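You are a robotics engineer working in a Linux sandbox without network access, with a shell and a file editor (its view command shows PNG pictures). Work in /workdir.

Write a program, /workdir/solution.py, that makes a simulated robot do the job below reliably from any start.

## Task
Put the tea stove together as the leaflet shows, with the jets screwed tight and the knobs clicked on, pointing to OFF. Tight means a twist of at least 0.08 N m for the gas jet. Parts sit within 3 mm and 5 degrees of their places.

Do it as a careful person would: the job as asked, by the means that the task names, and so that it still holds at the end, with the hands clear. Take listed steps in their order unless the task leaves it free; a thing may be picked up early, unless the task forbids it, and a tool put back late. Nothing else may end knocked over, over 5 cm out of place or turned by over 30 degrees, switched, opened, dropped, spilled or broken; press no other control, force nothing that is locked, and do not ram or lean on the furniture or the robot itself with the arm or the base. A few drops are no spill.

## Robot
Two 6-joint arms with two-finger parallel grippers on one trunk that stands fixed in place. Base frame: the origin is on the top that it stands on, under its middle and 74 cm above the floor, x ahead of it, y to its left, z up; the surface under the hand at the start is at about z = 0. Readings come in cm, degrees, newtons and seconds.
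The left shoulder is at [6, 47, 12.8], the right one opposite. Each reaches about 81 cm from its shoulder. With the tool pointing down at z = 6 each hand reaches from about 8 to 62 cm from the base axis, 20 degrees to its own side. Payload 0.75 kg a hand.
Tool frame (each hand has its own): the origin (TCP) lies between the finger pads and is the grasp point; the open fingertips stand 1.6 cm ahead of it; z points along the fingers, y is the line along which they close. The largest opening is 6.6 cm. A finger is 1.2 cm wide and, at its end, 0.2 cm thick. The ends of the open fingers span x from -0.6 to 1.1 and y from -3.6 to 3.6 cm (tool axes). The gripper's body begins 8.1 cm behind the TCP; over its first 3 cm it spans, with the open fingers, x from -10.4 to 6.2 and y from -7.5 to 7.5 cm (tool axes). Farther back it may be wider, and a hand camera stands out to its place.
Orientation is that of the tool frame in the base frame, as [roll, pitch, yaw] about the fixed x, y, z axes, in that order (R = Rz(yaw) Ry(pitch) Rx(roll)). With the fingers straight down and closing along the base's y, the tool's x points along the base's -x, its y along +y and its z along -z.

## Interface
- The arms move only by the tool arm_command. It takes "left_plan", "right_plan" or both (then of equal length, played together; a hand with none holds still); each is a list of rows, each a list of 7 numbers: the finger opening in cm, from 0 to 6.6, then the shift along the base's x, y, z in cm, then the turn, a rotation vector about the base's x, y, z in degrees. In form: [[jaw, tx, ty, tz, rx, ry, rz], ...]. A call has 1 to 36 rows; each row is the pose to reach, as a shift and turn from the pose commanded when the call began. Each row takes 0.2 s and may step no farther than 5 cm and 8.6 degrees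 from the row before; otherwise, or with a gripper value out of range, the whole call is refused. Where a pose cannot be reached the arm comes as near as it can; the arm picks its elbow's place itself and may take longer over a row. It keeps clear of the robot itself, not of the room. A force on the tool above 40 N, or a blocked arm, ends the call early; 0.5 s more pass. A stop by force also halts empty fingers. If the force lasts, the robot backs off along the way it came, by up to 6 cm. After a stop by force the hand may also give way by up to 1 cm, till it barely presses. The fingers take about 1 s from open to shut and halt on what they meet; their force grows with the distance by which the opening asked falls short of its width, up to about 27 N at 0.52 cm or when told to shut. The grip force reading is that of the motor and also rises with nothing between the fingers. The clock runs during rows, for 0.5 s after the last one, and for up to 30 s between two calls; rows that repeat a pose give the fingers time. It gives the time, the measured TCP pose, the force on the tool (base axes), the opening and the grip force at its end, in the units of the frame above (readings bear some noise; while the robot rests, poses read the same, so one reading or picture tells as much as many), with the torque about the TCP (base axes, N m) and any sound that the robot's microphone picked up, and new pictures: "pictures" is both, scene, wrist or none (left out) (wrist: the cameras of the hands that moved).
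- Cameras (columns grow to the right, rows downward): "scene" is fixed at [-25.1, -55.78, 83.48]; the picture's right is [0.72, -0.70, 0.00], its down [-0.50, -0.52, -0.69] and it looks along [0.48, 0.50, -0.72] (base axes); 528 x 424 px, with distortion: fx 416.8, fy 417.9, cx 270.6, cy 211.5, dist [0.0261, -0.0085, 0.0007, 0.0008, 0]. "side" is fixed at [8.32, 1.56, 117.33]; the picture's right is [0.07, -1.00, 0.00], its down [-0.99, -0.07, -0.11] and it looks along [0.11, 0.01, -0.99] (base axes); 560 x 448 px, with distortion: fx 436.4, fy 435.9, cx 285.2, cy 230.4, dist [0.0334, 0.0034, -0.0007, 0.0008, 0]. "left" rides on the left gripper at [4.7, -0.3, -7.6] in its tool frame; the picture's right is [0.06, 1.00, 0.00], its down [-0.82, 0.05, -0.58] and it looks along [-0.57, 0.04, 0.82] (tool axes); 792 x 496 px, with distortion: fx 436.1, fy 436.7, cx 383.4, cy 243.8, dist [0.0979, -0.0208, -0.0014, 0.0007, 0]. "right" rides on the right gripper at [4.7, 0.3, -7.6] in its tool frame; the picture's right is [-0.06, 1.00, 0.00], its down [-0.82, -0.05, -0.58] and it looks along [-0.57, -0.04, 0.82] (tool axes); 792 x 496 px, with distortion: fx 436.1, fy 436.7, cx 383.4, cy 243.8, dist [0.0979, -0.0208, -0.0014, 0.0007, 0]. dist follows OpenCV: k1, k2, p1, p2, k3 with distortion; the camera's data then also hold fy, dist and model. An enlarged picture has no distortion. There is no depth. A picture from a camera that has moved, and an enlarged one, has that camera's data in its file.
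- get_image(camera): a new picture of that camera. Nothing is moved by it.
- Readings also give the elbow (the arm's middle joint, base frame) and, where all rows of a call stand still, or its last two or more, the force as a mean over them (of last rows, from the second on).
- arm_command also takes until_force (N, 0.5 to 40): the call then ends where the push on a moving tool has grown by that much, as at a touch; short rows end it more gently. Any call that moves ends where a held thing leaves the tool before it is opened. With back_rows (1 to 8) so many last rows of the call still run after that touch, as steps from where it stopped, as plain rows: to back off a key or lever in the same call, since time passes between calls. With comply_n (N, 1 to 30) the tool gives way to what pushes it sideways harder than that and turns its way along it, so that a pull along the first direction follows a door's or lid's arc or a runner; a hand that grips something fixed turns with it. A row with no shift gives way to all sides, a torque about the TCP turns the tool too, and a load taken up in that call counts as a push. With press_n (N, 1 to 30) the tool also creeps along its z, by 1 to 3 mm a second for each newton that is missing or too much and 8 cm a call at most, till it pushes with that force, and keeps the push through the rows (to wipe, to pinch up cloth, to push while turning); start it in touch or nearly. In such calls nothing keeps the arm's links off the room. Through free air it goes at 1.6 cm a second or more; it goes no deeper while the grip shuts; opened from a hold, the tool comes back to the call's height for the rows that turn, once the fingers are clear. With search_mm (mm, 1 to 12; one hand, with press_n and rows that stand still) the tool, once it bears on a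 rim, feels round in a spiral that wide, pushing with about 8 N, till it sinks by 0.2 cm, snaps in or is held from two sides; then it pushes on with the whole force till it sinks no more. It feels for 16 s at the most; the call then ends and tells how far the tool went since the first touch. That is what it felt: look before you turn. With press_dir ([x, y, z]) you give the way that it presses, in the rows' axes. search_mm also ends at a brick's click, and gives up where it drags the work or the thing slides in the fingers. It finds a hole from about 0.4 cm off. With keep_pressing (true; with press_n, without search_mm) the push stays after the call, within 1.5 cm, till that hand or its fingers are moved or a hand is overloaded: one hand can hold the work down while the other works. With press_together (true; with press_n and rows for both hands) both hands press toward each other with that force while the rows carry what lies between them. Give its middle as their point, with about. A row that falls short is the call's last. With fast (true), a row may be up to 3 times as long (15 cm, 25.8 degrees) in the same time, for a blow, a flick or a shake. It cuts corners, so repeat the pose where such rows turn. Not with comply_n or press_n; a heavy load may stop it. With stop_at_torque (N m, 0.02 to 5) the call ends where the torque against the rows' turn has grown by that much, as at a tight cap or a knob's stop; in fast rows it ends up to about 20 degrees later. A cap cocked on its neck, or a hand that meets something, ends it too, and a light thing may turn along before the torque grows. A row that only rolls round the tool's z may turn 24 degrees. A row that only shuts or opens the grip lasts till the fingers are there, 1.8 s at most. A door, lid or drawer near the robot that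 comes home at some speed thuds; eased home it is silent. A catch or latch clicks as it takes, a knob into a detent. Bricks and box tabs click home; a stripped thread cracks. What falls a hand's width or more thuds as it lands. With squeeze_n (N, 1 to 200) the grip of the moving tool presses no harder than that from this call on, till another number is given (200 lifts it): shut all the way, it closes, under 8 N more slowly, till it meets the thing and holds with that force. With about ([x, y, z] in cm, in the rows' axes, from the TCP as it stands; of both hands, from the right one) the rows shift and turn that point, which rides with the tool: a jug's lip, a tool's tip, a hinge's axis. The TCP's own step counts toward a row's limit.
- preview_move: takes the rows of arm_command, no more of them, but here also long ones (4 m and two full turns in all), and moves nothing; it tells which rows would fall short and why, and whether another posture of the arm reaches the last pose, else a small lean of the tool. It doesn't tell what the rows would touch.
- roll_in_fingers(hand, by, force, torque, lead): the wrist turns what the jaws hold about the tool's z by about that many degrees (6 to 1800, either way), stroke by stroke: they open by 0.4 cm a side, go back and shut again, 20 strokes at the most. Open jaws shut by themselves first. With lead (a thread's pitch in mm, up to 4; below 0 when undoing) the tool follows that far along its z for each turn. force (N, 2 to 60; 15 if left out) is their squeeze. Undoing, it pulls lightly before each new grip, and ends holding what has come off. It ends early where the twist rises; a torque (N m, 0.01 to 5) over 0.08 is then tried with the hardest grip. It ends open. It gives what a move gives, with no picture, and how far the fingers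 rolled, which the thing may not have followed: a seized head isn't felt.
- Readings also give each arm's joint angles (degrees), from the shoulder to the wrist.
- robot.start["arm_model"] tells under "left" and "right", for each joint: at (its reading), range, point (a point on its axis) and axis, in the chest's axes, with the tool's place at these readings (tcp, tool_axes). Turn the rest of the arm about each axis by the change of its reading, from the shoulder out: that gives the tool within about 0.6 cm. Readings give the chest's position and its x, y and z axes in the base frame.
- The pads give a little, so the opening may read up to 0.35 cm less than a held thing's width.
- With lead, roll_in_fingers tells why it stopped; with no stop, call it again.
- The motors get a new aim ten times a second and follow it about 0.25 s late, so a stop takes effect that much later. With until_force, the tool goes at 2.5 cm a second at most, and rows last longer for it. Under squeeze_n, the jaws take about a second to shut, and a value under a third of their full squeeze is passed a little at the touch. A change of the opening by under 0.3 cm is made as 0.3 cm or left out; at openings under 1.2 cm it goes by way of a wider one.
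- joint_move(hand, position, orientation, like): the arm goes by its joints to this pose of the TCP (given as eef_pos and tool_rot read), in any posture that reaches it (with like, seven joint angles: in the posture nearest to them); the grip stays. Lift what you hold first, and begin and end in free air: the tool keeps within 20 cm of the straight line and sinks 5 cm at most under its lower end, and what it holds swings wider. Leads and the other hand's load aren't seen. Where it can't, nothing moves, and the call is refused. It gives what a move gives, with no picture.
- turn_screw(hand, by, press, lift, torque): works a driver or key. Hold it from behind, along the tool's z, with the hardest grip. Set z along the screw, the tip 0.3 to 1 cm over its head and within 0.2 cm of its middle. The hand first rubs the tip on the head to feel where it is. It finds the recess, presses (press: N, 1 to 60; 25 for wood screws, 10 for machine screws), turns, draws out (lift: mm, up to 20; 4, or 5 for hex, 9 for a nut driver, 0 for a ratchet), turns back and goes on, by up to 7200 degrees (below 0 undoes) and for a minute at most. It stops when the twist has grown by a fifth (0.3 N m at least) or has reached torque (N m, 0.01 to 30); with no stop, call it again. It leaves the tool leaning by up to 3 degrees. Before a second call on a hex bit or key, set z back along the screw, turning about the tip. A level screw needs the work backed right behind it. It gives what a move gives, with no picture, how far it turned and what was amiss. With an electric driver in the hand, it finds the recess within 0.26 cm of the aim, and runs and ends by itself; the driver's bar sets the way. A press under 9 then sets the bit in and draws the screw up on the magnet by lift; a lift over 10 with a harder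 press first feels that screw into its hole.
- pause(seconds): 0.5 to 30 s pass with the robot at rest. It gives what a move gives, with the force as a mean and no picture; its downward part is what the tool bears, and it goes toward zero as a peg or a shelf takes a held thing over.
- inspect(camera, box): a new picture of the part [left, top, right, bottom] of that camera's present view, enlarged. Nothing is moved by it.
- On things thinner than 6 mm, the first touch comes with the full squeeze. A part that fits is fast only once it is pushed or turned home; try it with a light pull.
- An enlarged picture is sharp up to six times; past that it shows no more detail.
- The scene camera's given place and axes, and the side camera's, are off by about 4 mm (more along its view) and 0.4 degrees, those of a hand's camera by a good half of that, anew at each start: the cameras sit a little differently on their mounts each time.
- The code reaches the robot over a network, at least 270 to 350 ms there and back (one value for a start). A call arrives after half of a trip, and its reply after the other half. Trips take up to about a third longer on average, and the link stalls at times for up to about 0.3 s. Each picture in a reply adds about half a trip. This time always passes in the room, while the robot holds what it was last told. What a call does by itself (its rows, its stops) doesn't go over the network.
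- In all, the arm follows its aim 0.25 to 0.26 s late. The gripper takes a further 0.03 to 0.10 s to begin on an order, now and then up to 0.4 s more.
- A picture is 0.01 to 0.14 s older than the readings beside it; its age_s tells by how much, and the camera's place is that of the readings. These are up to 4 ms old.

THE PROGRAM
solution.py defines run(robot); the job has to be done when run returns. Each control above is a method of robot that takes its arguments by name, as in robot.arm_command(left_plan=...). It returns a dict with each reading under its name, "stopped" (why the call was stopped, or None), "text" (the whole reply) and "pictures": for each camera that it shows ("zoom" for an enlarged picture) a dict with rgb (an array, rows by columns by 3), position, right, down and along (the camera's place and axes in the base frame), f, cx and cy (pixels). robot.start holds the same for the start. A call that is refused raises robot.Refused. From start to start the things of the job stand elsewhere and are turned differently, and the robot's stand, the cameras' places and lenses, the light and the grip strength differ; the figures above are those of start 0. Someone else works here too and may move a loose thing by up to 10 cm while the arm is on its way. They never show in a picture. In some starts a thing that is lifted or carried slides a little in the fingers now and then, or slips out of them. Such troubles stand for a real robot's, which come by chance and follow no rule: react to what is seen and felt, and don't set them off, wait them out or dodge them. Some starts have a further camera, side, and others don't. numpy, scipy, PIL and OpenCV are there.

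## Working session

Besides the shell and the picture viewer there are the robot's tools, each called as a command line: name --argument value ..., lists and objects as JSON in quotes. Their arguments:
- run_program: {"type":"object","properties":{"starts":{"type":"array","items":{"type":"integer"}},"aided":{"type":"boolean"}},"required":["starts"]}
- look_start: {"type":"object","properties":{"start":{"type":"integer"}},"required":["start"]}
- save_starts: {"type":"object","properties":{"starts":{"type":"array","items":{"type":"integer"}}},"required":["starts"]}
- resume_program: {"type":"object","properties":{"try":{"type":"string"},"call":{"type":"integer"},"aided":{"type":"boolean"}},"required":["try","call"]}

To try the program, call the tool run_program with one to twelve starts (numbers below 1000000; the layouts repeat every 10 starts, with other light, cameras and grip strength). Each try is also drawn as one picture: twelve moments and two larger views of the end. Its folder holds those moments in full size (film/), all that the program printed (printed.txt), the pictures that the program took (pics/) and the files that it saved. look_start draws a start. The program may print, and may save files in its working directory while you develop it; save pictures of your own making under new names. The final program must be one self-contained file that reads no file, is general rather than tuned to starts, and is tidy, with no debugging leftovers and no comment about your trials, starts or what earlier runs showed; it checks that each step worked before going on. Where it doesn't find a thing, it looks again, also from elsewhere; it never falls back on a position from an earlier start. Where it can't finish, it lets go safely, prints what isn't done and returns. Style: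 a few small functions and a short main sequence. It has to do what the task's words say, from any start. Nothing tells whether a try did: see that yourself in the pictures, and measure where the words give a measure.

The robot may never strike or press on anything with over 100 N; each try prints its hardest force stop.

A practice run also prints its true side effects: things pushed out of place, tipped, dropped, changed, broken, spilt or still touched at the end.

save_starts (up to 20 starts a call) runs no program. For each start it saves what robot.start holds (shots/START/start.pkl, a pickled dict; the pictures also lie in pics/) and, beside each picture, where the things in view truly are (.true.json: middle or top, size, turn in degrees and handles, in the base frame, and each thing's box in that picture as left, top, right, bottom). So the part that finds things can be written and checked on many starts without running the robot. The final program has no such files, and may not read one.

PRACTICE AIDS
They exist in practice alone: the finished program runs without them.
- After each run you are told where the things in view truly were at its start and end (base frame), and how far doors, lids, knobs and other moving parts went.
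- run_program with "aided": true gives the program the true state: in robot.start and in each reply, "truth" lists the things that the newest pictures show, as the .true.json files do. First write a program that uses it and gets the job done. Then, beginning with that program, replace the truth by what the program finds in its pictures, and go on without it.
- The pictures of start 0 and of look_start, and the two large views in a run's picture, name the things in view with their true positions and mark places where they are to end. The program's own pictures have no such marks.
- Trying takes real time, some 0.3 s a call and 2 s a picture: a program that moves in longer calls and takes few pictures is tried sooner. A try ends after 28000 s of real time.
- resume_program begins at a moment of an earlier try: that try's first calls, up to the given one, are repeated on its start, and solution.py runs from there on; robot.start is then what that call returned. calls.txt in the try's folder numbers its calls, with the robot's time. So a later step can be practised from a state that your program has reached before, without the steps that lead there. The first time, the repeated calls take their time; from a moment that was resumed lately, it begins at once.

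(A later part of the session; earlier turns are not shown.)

run_program --starts '[10,12,13,14,15,16]'

```text
start 10: the program ran to its end; ended at 0 s after 1 calls; force stops 0; side effects: none; picture: runs/025_start10/film.png
truly, at the start (base frame, cm): pan support middle [35.1, 32.7, 3.3], turned -142.0 degrees; mixer cup middle [9.7, 23.4, 1.5], turned 100.0 degrees; large flame crown middle [6.3, -32.3, 1.0], turned 170.0 degrees; large burner cap middle [22.5, 50.7, 0.9], turned 11.0 degrees; pan support middle [47.0, -26.6, 3.3], turned 16.0 degrees; mixer cup middle [26.1, -33.1, 1.5], turned 5.0 degrees; small flame crown middle [8.3, 12.4, 1.0], turned -176.0 degrees; small burner cap middle [24.5, -24.2, 0.9], turned -174.0 degrees; spill pan middle [14.3, -3.7, 1.3], turned -106.0 degrees; gas jet middle [15.0, 6.9, 0.8], turned 169.0 degrees; gas knob middle [28.8, 19.2, 1.3], turned 160.0 degrees; gas jet middle [33.1, -32.5, 0.8], turned -31.0 degrees; gas knob middle [10.7, -15.4, 1.3], turned -150.0 degrees
truly, at the end (base frame, cm): pan support middle [35.1, 32.7, 3.3], turned -142.0 degrees; mixer cup middle [9.7, 23.4, 1.5], turned 100.0 degrees; large flame crown middle [6.3, -32.3, 1.0], turned 170.0 degrees; large burner cap middle [22.5, 50.7, 0.9], turned 11.0 degrees; pan support middle [47.0, -26.6, 3.3], turned 16.0 degrees; mixer cup middle [26.1, -33.1, 1.5], turned 5.0 degrees; small flame crown middle [8.3, 12.4, 1.0], turned -176.0 degrees; small burner cap middle [24.5, -24.2, 0.9], turned -174.0 degrees; spill pan middle [14.3, -3.7, 1.3], turned -106.0 degrees; gas jet middle [15.0, 6.9, 0.8], turned 169.0 degrees; gas knob middle [28.8, 19.2, 1.3], turned 160.0 degrees; gas jet middle [33.1, -32.5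, 0.8], turned -31.0 degrees; gas knob middle [10.7, -15.4, 1.3], turned -150.0 degrees
TROUBLE a move of the left arm was refused: 6.61 is not a number from 0 to 6.6
real 0s, cpu 0s, sim 0s, calls 2

start 12: the program ran to its end; ended at 2295 s after 1278 calls; force stops 0; side effects: none; picture: runs/025_start12/film.png
truly, at the start (base frame, cm): pan support middle [45.1, 21.3, 3.3], turned 126.0 degrees; mixer cup middle [21.1, 17.9, 1.5], turned -56.0 degrees; large flame crown middle [31.5, -50.8, 1.0], turned -22.0 degrees; large burner cap middle [43.3, 41.5, 0.9], turned -96.0 degrees; pan support middle [49.0, -37.7, 3.3], turned -50.0 degrees; mixer cup middle [42.0, -55.6, 1.5], turned 39.0 degrees; small flame crown middle [33.4, 38.4, 1.0], turned -17.0 degrees; small burner cap middle [32.1, -29.4, 0.9], turned 55.0 degrees; spill pan middle [18.5, -25.2, 1.3], turned 41.0 degrees; gas jet middle [25.1, 7.0, 0.8], turned 106.0 degrees; gas knob middle [26.8, -6.0, 1.3], turned -132.0 degrees; gas jet middle [16.2, -3.9, 0.8], turned 16.0 degrees; gas knob middle [24.1, -13.9, 1.3], turned 66.0 degrees
truly, at the end (base frame, cm): pan support middle [41.9, 3.5, 8.3], turned 90.0 degrees; mixer cup middle [41.9, 3.4, 7.0], turned -7.0 degrees; large flame crown middle [42.0, 3.4, 8.7], turned 101.0 degrees; large burner cap middle [42.0, 3.5, 9.9], turned -127.0 degrees; pan support middle [41.9, -13.5, 8.3], turned 0.0 degrees; mixer cup middle [59.7, -8.2, 2.6], turned 131.0 degrees; small flame crown middle [45.2, -14.0, 6.8], turned -73.0 degrees; small burner cap middle [40.5, -10.3, 6.4], turned -70.0 degrees; spill pan middle [32.7, -5.1, 1.6], turned -90.0 degrees; gas jet middle [41.9, 3.5, 6.7], turned -169.0 degrees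; gas knob middle [31.9, -19.0, 6.4], turned -89.0 degrees; gas jet middle [40.8, -13.7, 6.5], turned -135.0 degrees; gas knob middle [31.9, 9.0, 6.4], turned -90.0 degrees
Trying again, as the gas jet came off its stud.
TROUBLE 1 no gas jet was found
real 1791s, cpu 158s, sim 2295s, calls 1294

start 13: the program ran to its end; ended at 0 s after 1 calls; force stops 0; side effects: none; picture: runs/025_start13/film.png
truly, at the start (base frame, cm): pan support middle [45.4, 23.5, 3.3], turned 144.0 degrees; mixer cup middle [34.3, 39.3, 1.5], turned -64.0 degrees; large flame crown middle [17.4, -29.8, 1.0], turned 76.0 degrees; large burner cap middle [23.6, 6.2, 0.9], turned 91.0 degrees; pan support middle [52.8, -35.9, 3.3], turned -175.0 degrees; mixer cup middle [32.8, -31.8, 1.5], turned -91.0 degrees; small flame crown middle [21.5, 31.3, 1.0], turned 81.0 degrees; small burner cap middle [24.0, -46.1, 0.9], turned -157.0 degrees; spill pan middle [17.2, -9.6, 1.3], turned 93.0 degrees; gas jet middle [19.4, 18.0, 0.8], turned 147.0 degrees; gas knob middle [59.6, 2.8, 1.3], turned 53.0 degrees; gas jet middle [27.1, -14.2, 0.8], turned 94.0 degrees; gas knob middle [20.2, -19.8, 1.3], turned 19.0 degrees; leaflet middle [74.8, -14.0, 13.3], turned -85.0 degrees
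truly, at the end (base frame, cm): pan support middle [45.4, 23.5, 3.3], turned 144.0 degrees; mixer cup middle [34.3, 39.3, 1.5], turned -64.0 degrees; large flame crown middle [17.4, -29.8, 1.0], turned 76.0 degrees; large burner cap middle [23.6, 6.2, 0.9], turned 91.0 degrees; pan support middle [52.8, -35.9, 3.3], turned -175.0 degrees; mixer cup middle [32.8, -31.8, 1.5], turned -91.0 degrees; small flame crown middle [21.5, 31.3, 1.0], turned 81.0 degrees; small burner cap middle [24.0, -46.1, 0.9], turned -157.0 degrees; spill pan middle [17.2, -9.6, 1.3], turned 93.0 degrees; gas jet middle [19.4, 18.0, 0.8], turned 147.0 degrees; gas knob middle [59.6, 2.8, 1.3], turned 53.0 degrees; gas jet middle [27.1, -14.2, 0.8], turned 94.0 degrees; gas knob middle [20.2, -19.8, 1.3], turned 19.0 degrees; leaflet middle [74.8, -14.0, 13.3], turned -85.0 degrees
TROUBLE a move of the left arm was refused: 6.61 is not a number from 0 to 6.6
real 0s, cpu 0s, sim 0s, calls 2

start 14: the program ran to its end; ended at 4549 s after 2880 calls; force stops 13, the hardest at 43 N; side effects: none; picture: runs/025_start14/film.png
truly, at the start (base frame, cm): pan support middle [40.1, 27.5, 3.3], turned -163.0 degrees; mixer cup middle [12.6, 19.4, 1.5], turned -110.0 degrees; large flame crown middle [18.6, -31.0, 1.0], turned 174.0 degrees; large burner cap middle [42.0, 43.6, 0.9], turned -11.0 degrees; pan support middle [41.2, -28.8, 3.3], turned -82.0 degrees; mixer cup middle [38.4, -46.5, 1.5], turned 124.0 degrees; small flame crown middle [29.0, 50.7, 1.0], turned -166.0 degrees; small burner cap middle [20.0, -16.8, 0.9], turned 31.0 degrees; spill pan middle [15.7, 1.0, 1.3], turned -171.0 degrees; gas jet middle [17.3, 13.2, 0.8], turned 3.0 degrees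; gas knob middle [8.7, -14.8, 1.3], turned 177.0 degrees; gas jet middle [26.9, -34.3, 0.8], turned -91.0 degrees; gas knob middle [12.7, -22.8, 1.3], turned -39.0 degrees
truly, at the end (base frame, cm): pan support middle [36.8, 8.5, 8.3], turned -180.0 degrees; mixer cup middle [36.9, 8.5, 7.0], turned -88.0 degrees; large flame crown middle [36.8, 8.5, 8.7], turned 94.0 degrees; large burner cap middle [36.9, 8.5, 9.9], turned -23.0 degrees; pan support middle [37.0, -8.4, 8.3], turned -89.0 degrees; mixer cup middle [37.9, -8.4, 7.8], turned 138.0 degrees; small flame crown middle [29.8, -14.0, 6.0], turned -172.0 degrees; small burner cap middle [33.7, -43.5, 0.9], turned 59.0 degrees; spill pan middle [27.7, -0.1, 1.6], turned -90.0 degrees; gas jet middle [36.9, 8.5, 6.7], turned 56.0 degrees; gas knob middle [26.9, 14.0, 6.4], turned -90.0 degrees; gas jet middle [35.9, -8.3, 6.4], turned -171.0 degrees; gas knob middle [46.0, -43.4, 1.3], turned -90.0 degrees
the right arm stopped: stopped in row 1 (right hand): the force on the tool passed its limit at 41 N (the readings are from after the stop); the commanded pose is now the measured one.
Trying again, as the right arm stopped: stopped in row 1 (right hand): the force on the tool passed its limit at 42 N (the readings are from after the stop); the commanded pose is now the measured one.
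Trying again, as the right arm stopped: stopped in row 1 (right hand): the force on the tool passed its limit at 40 N (the readings are from after the stop); the commanded pose is now the measured one.
Trying again, as the right arm stopped: stopped in row 1 (right hand): the force on the tool passed its limit at 40 N (the readings are from after the stop); the commanded pose is now the measured one.
Trying again, as the right arm stopped: stopped in row 1 (right hand): the force on the tool passed its limit at 40 N (the readings are from after the stop); the commanded pose is now the measured one.
Trying again, as the right arm stopped: stopped in row 1 (right hand): the force on the tool passed its limit at 40 N (the readings are from after the stop); the commanded pose is now the measured one.
Trying again, as the right arm stopped: stopped in row 1 (right hand): the force on the tool passed its limit at 40 N (the readings are from after the stop); the commanded pose is now the measured one.
Trying again, as the right arm stopped: stopped in row 1 (right hand): the force on the tool passed its limit at 41 N (the readings are from after the stop); the commanded pose is now the measured one.
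Trying again, as the right arm stopped: stopped in row 1 (right hand): the force on the tool passed its limit at 43 N (the readings are from after the stop); the commanded pose is now the measured one.
Trying again, as the right arm stopped: stopped in row 1 (right hand): the force on the tool passed its limit at 40 N (the readings are from after the stop); the commanded pose is now the measured one.
Trying again, as the right arm stopped: stopped in row 1 (right hand): the force on the tool passed its limit at 40 N (the readings are from after the stop); the commanded pose is now the measured one.
Trying again, as the right arm stopped: stopped in row 1 (right hand): the force on the tool passed its limit at 42 N (the readings are from after the stop); the commanded pose is now the measured one.
TROUBLE 11 the gas knob did not go into its seat
real 3905s, cpu 216s, sim 4549s, calls 2896

start 15: the program ran to its end; ended at 5035 s after 2943 calls; force stops 5, the hardest at 43 N; side effects: none; picture: runs/025_start15/film.png
truly, at the start (base frame, cm): pan support middle [52.3, 23.4, 3.3], turned 178.0 degrees; mixer cup middle [39.5, 17.8, 1.5], turned 23.0 degrees; large flame crown middle [8.6, -31.7, 1.0], turned -132.0 degrees; large burner cap middle [20.4, 13.1, 0.9], turned -160.0 degrees; pan support middle [46.5, -39.6, 3.3], turned 143.0 degrees; mixer cup middle [33.5, -54.9, 1.5], turned 110.0 degrees; small flame crown middle [31.0, 30.1, 1.0], turned 108.0 degrees; small burner cap middle [22.8, -35.6, 0.9], turned 102.0 degrees; spill pan middle [10.0, -14.3, 1.3], turned 23.0 degrees; gas jet middle [22.5, 3.3, 0.8], turned -49.0 degrees; gas knob middle [24.9, -12.3, 1.3], turned -85.0 degrees; gas jet middle [28.3, -40.7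, 0.8], turned -2.0 degrees; gas knob middle [31.6, -30.1, 1.3], turned 118.0 degrees; leaflet middle [70.0, -18.3, 13.3], turned -95.0 degrees
truly, at the end (base frame, cm): pan support middle [41.8, -1.6, 8.3], turned 180.0 degrees; mixer cup middle [26.1, 1.4, 1.5], turned 73.0 degrees; large flame crown middle [41.8, -1.3, 8.7], turned -89.0 degrees; large burner cap middle [41.8, -1.4, 9.9], turned -161.0 degrees; pan support middle [43.3, -22.0, 8.6], turned -153.0 degrees; mixer cup middle [41.9, -1.4, 7.0], turned 179.0 degrees; small flame crown middle [42.8, -18.4, 7.6], turned 72.0 degrees; small burner cap middle [42.9, -17.6, 8.5], turned 40.0 degrees; spill pan middle [44.4, -43.9, 1.3], turned -90.0 degrees; gas jet middle [42.7, -19.4, 6.6], turned 18.0 degrees; gas knob middle [27.7, -15.5, 1.3], turned -57.0 degrees; gas jet middle [41.2, -5.6, 6.6], turned 32.0 degrees; gas knob middle [31.9, 4.0, 6.4], turned -90.0 degrees
Trying again, as the gas jet came off its stud.
Trying again, as the fingers met something on the way to the gas jet.
Trying again, as the gas jet came off its stud.
TROUBLE 0 the right arm stopped: stopped in row 2 (right hand): the force on the tool passed its limit at 43 N (the readings are from after the stop); the commanded pose is now the measured one
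Trying again, as the gas jet came off its stud.
TROUBLE 1 no gas jet was found
Trying again, as the left arm stopped: stopped in row 1 (left hand): the arm was blocked; the commanded pose is now the measured one.
TROUBLE 3 no mixer cup was found
Trying again, as the right arm stopped: stopped in row 1 (right hand): the force on the tool passed its limit at 40 N (the readings are from after the stop); the commanded pose is now the measured one.
Trying again, as the right arm stopped: stopped in row 1 (right hand): the force on the tool passed its limit at 40 N (the readings are from after the stop); the commanded pose is now the measured one.
Trying again, as the right arm stopped: stopped in row 1 (right hand): the force on the tool passed its limit at 41 N (the readings are from after the stop); the commanded pose is now the measured one.
Trying again, as the large burner cap does not go into its seat.
Trying again, as the small burner cap does not go into its seat.
Trying again, as the small burner cap does not go into its seat.
Trying again, as the small burner cap does not go into its seat.
Trying again, as the right arm stopped: stopped in row 3 (right hand): the held thing left the tool; the commanded pose is now the measured one.
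Trying again, as the left arm stopped: stopped in row 4 (left hand): the held thing left the tool; the commanded pose is now the measured one.
Trying again, as the pan support does not go into its seat.
Trying again, as the pan support does not go into its seat.
TROUBLE 11 no gas knob was found
Trying again, as the right arm stopped: stopped in row 1 (right hand): the force on the tool passed its limit at 43 N (the readings are from after the stop); the commanded pose is now the measured one.
Trying again, as the spill pan does not go into its seat.
TROUBLE 12 no spill pan was found
real 4143s, cpu 453s, sim 5035s, calls 2959

start 16: the program ran to its end; ended at 2221 s after 1312 calls; force stops 2, the hardest at 58 N; side effects: none; picture: runs/025_start16/film.png
truly, at the start (base frame, cm): pan support middle [42.4, 42.5, 3.3], turned 100.0 degrees; mixer cup middle [17.1, 29.3, 1.5], turned 160.0 degrees; large flame crown middle [9.4, -29.4, 1.0], turned 59.0 degrees; large burner cap middle [20.6, 50.5, 0.9], turned -154.0 degrees; pan support middle [33.7, -17.2, 3.3], turned 22.0 degrees; mixer cup middle [10.5, -4.4, 1.5], turned 165.0 degrees; small flame crown middle [40.1, 58.7, 1.0], turned 92.0 degrees; small burner cap middle [44.8, -32.9, 0.9], turned 62.0 degrees; spill pan middle [17.6, 6.7, 1.3], turned 63.0 degrees; gas jet middle [42.5, 31.1, 0.8], turned 158.0 degrees; gas knob middle [48.3, 22.7, 1.3], turned 86.0 degrees; gas jet middle [21.6, -14.6, 0.8], turned -52.0 degrees; gas knob middle [38.7, -43.9, 1.3], turned 3.0 degrees
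truly, at the end (base frame, cm): pan support middle [37.0, 18.5, 8.3], turned 90.0 degrees; mixer cup middle [36.9, 18.5, 7.0], turned 165.0 degrees; large flame crown middle [36.9, 18.5, 8.7], turned 25.0 degrees; large burner cap middle [36.9, 18.5, 9.9], turned 143.0 degrees; pan support middle [36.9, 1.5, 8.3], turned 0.0 degrees; mixer cup middle [36.9, 1.6, 7.0], turned -121.0 degrees; small flame crown middle [36.9, 1.5, 8.7], turned -1.0 degrees; small burner cap middle [36.8, 1.4, 9.9], turned 92.0 degrees; spill pan middle [17.6, 6.7, 1.3], turned 63.0 degrees; gas jet middle [36.9, 18.5, 6.7], turned -146.0 degrees; gas knob middle [26.9, 24.0, 6.4], turned -90.0 degrees; gas jet middle [36.9, 1.5, 6.7], turned -110.0 degrees; gas knob middle [26.9, -4.0, 6.4], turned -90.0 degrees
Trying again, as the fingers met something on the way to the large burner cap.
Trying again, as the left arm stopped: stopped in row 2 (left hand): the force on the tool passed its limit at 58 N (the readings are from after the stop); the commanded pose is now the measured one.
Trying again, as the left arm stopped: stopped in row 1 (left hand): the force on the tool passed its limit at 44 N (the readings are from after the stop); the commanded pose is now the measured one.
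TROUBLE 12 no spill pan was found
real 1739s, cpu 129s, sim 2221s, calls 1328
```

```bash
cd /workdir; sed -n '/STATE 0/,/STATE 2/p' runs/025_start12/notes.txt | grep -v " seen " | cut -c1-200
```

```text
 253.0 STATE 0
 270.1 plan gas jet left [24.94  7.22  0.54] [-64.47  44.08   1.87  80.65   0.02 -10.01  -0.  ] [18.15 12.    0.8 ]
 282.0 pick #16 q0.98 n45 s1.00 [ 0.05  0.08  0.17 -0.03 -0.01  0.66]
 293.6   adv [ 0.06  0.01  0.   -0.24 -0.1  -0.25] 1.70:3 1.32:4 0.92:5 0.60:4 0.41:5 0.23:4 0.09:5 -0.00:3
 295.4 gripped 2.24 [ 0.01 -0.03  0.09 -0.36 -0.04 -0.17]
 306.4 held #17 q0.80 n30 s0.56 [-0.27  0.02  0.39 -0.55  0.76  0.6 ]
 318.8   adv [ 0.04 -0.02  0.46  0.05  0.08 -0.02] 1.14:5 0.91:5 0.61:4 0.46:5 0.33:4 0.14:5 -0.01:4 -0.16:4 -0.30:4 -0.46:4
 318.8 set down -0.46
 323.3 plan gas jet left [16.95 12.02  0.34] [-73.9   36.42   1.42  73.92   0.05 -48.08  -0.02] [13. 16.  0.]
 334.1 pick #18 q0.91 n47 s1.00 [ 0.17  0.32  0.37 -0.   -0.05  0.02]
 343.4   adv [ 0.03 -0.13  0.03 -0.12  0.09  0.15] 1.78:4 1.42:4 0.96:4 0.60:3 0.40:4 0.12:2 -0.03:4
 345.3 gripped 1.45 [ 0.03 -0.1   0.04 -0.12  0.09  0.15]
 367.1 held #19 q0.95 n19 s0.44 [-0.08  0.1   0.06 -0.07 -0.04  1.55]
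 379.6   adv [-0.03 -0.02  0.23  0.02  0.22  0.38] 1.17:4 0.91:4 0.59:5 0.44:4 0.40:4 0.21:4 0.09:4 -0.04:5 -0.18:6 -0.23:9 -0.23:6
 379.6 set down -0.23
 383.6 plan gas jet left [13.04 16.02  0.93] [-77.22  31.77   2.32   1.84  -0.2   -4.07   0.01] seat
 397.4 pick #20 q1.00 n38 s1.00 [-0.03 -0.06  0.02  0.05 -0.01  4.84]
 407.0   adv [ 0.05 -0.07 -0.02 -0.18  0.3   0.36] 1.77:5 1.39:4 0.99:5 0.71:5 0.46:4 0.28:5 0.02:5
 408.6 gripped 1.45 [-0.02 -0.11  0.02 -0.25  0.49  0.45]
 418.5 held #21 q0.95 n19 s0.39 [ 0.01  0.08 -0.08  0.08  0.48  0.63]
 418.5 stove #22 q0.93 n181 s0.15 [ 0.02  0.01 -0.01  0.09 -0.02  0.18]
 422.2 held #23 q1.00 n20 s0.40 [ 0.02  0.   -0.02  0.23  0.53 -0.01]
 422.2 stove #24 q1.00 n178 s0.14 [ 0.03  0.04 -0.02  0.03  0.02  0.05]
 432.7   adv [-0.15  0.06 -0.72  0.95  0.53  0.  ] 1.58:2 1.28:2 1.03:2 0.94:-1 0.72:1 0.74:5 0.72:9
 436.9 held #25 q1.00 n19 s0.38 [ 0.03 -0.   -0.01 -0.04  1.25  0.13]
 436.9 stove #26 q1.00 n175 s0.14 [ 0.02  0.02  0.    0.02 -0.04  0.09]
 441.3 held #27 q1.00 n19 s0.38 [-0.    0.01  0.02 -0.08  0.41  0.46]
 441.3 stove #28 q1.00 n174 s0.13 [ 0.01  0.02  0.01 -0.01  0.04  0.07]
 449.7   adv [-0.03 -0.03 -0.26  0.69  0.23  0.17] 1.58:1 1.58:1 1.09:1 0.63:2 0.26:3 0.26:9 0.26:-3
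 455.3 twist -156.49 0.06
 455.3 stroke 149.06 False [41.85  3.8   8.32] 1.49
 473.8 twist -156.46 0.15
 473.8 stroke 311.23 False [41.69  3.88  8.24] 1.49
 496.4 twist -156.71 -0.00
 496.4 stroke 312.23 False [41.64  3.9   8.25] 1.45
 516.6 twist -155.49 0.70
 516.6 stroke 310.88 False [41.68  3.91  8.12] 1.45
 532.1 reply stopped in row 3 (left hand): the torque grew by the amount asked; the commanded pose is now the measured one
 533.1 twist 140.45 1.95
 533.1 stroke 14.96 True [41.7   3.89  8.04] 1.49
 542.9 reply stopped in row 3 (left hand): the torque grew by the amount asked; the commanded pose is now the measured one
 543.9 twist 149.13 1.82
 543.9 stroke 7.18 True [41.68  4.08  7.87] 1.49
 569.8 stove #29 q0.89 n389 s0.37 [ 0.    0.01 -0.03 -0.02 -0.47  0.03]
 569.8 check #30 q1.00 n23 s1.00 [  0.25  -0.16  -0.24  -9.38   6.24 173.52]
 569.8 STATE 1
 590.8 plan gas jet right [16.09 -3.48  0.68] [ 76.97  44.72   2.02  29.47   0.02 -10.    -0.  ] [ 18.15 -12.     0.8 ]
 597.0 pick #32 q1.00 n45 s1.00 [-0.03  0.   -0.01 -0.    0.05 -0.38]
 606.4   adv [ 0.06  0.11  0.13  0.14 -0.1  -0.47] 1.83:6 1.49:6 1.09:4 0.70:5 0.48:5 0.32:5 0.12:5 -0.13:2
 608.0 gripped 2.21 [ 0.03  0.12  0.17  0.24 -0.07 -0.57]
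 614.6 held #33 q1.00 n29 s0.54 [-0.1   0.09  0.16  0.82  0.11  0.31]
 626.9   adv [ 0.03 -0.1   0.33 -0.51  0.08  0.17] 1.17:4 0.91:5 0.71:3 0.59:3 0.36:4 0.11:5 0.00:4 -0.14:5 -0.28:4 -0.33:12 -0.33:10
 626.9 set down -0.33
 630.6 plan gas jet right [ 16.96 -11.89   0.47] [ 73.93  36.51   1.56 -74.1   -0.48 -48.08   0.21] [ 13. -16.   0.]
 643.1 pick #34 q0.88 n42 s0.89 [ 0.23 -0.13  0.25 -0.   -0.05  0.11]
 660.8   adv [ 0.05 -0.09 -0.08 -0.29  0.72 -0.59] 1.85:6 1.41:5 0.99:4 0.68:3 0.45:4 0.30:3 0.15:4 0.08:5 0.08:6 0.08:7 0.08:8 0.07:11 0.08:8 0.07:10 0.08:14 0.08:8
 662.6 gripped 1.45 [ 0.01  0.09 -0.07  0.45  0.87 -0.78]
 676.3 held #35 q0.98 n19 s0.44 [-0.1  -0.07  0.   -0.53  0.02 -0.65]
 687.7   adv [-0.01 -0.07  0.16 -0.37 -0.13 -0.12] 1.19:4 0.93:4 0.66:2 0.40:4 0.23:3 0.15:4 -0.03:5 -0.15:7 -0.16:11 -0.16:6
 687.7 set down -0.16
 691.8 plan gas jet right [ 13.02 -15.93   0.98] [77.24 31.81  2.38 42.89  0.07 -4.38 -0.  ] seat
 700.2 pick #36 q0.95 n37 s1.00 [-0.02  0.15  0.02  0.02 -0.    2.82]
 711.6   adv [-0.02 -0.06 -0.04 -0.37 -0.03  0.2 ] 1.76:5 1.37:5 0.99:5 0.68:5 0.46:5 0.22:5 0.11:4 0.04:5
 713.5 gripped 1.49 [-0.03 -0.05  0.03 -0.31 -0.11  0.19]
 723.4 held #37 q1.00 n20 s0.41 [ 0.03 -0.05 -0.09 -0.15  0.37  0.29]
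 723.4 stove #38 q0.98 n203 s0.16 [-0.02  0.   -0.04  0.06 -0.03  0.04]
 727.0 held #39 q1.00 n19 s0.39 [ 0.02  0.01 -0.04 -0.53  0.1   0.49]
 727.0 stove #40 q0.99 n177 s0.13 [ 0.    0.01 -0.01  0.09 -0.01 -0.01]
 738.5   adv [ 0.01  0.03 -0.25 -0.    0.08 -0.36] 1.33:4 1.05:3 0.92:3 0.59:2 0.38:2 0.26:6 0.26:8 0.25:6
 740.2 reply stopped in row 3 (right hand): the torque grew by the amount asked; the commanded pose is now the measured one
 741.2 twist -30.34 0.63
 742.5 reply stopped in row 3 (right hand): the torque grew by the amount asked; the commanded pose is now the measured one
 743.5 twist -36.79 1.05
 748.8 twist -157.28 -0.16
 748.8 stroke 152.19 False [ 42.   -13.41   8.63] 1.32
 758.2 RETRY the gas jet came off its stud
1286.2 TROUBLE 1 no gas jet was found
1286.2 STATE 2
```

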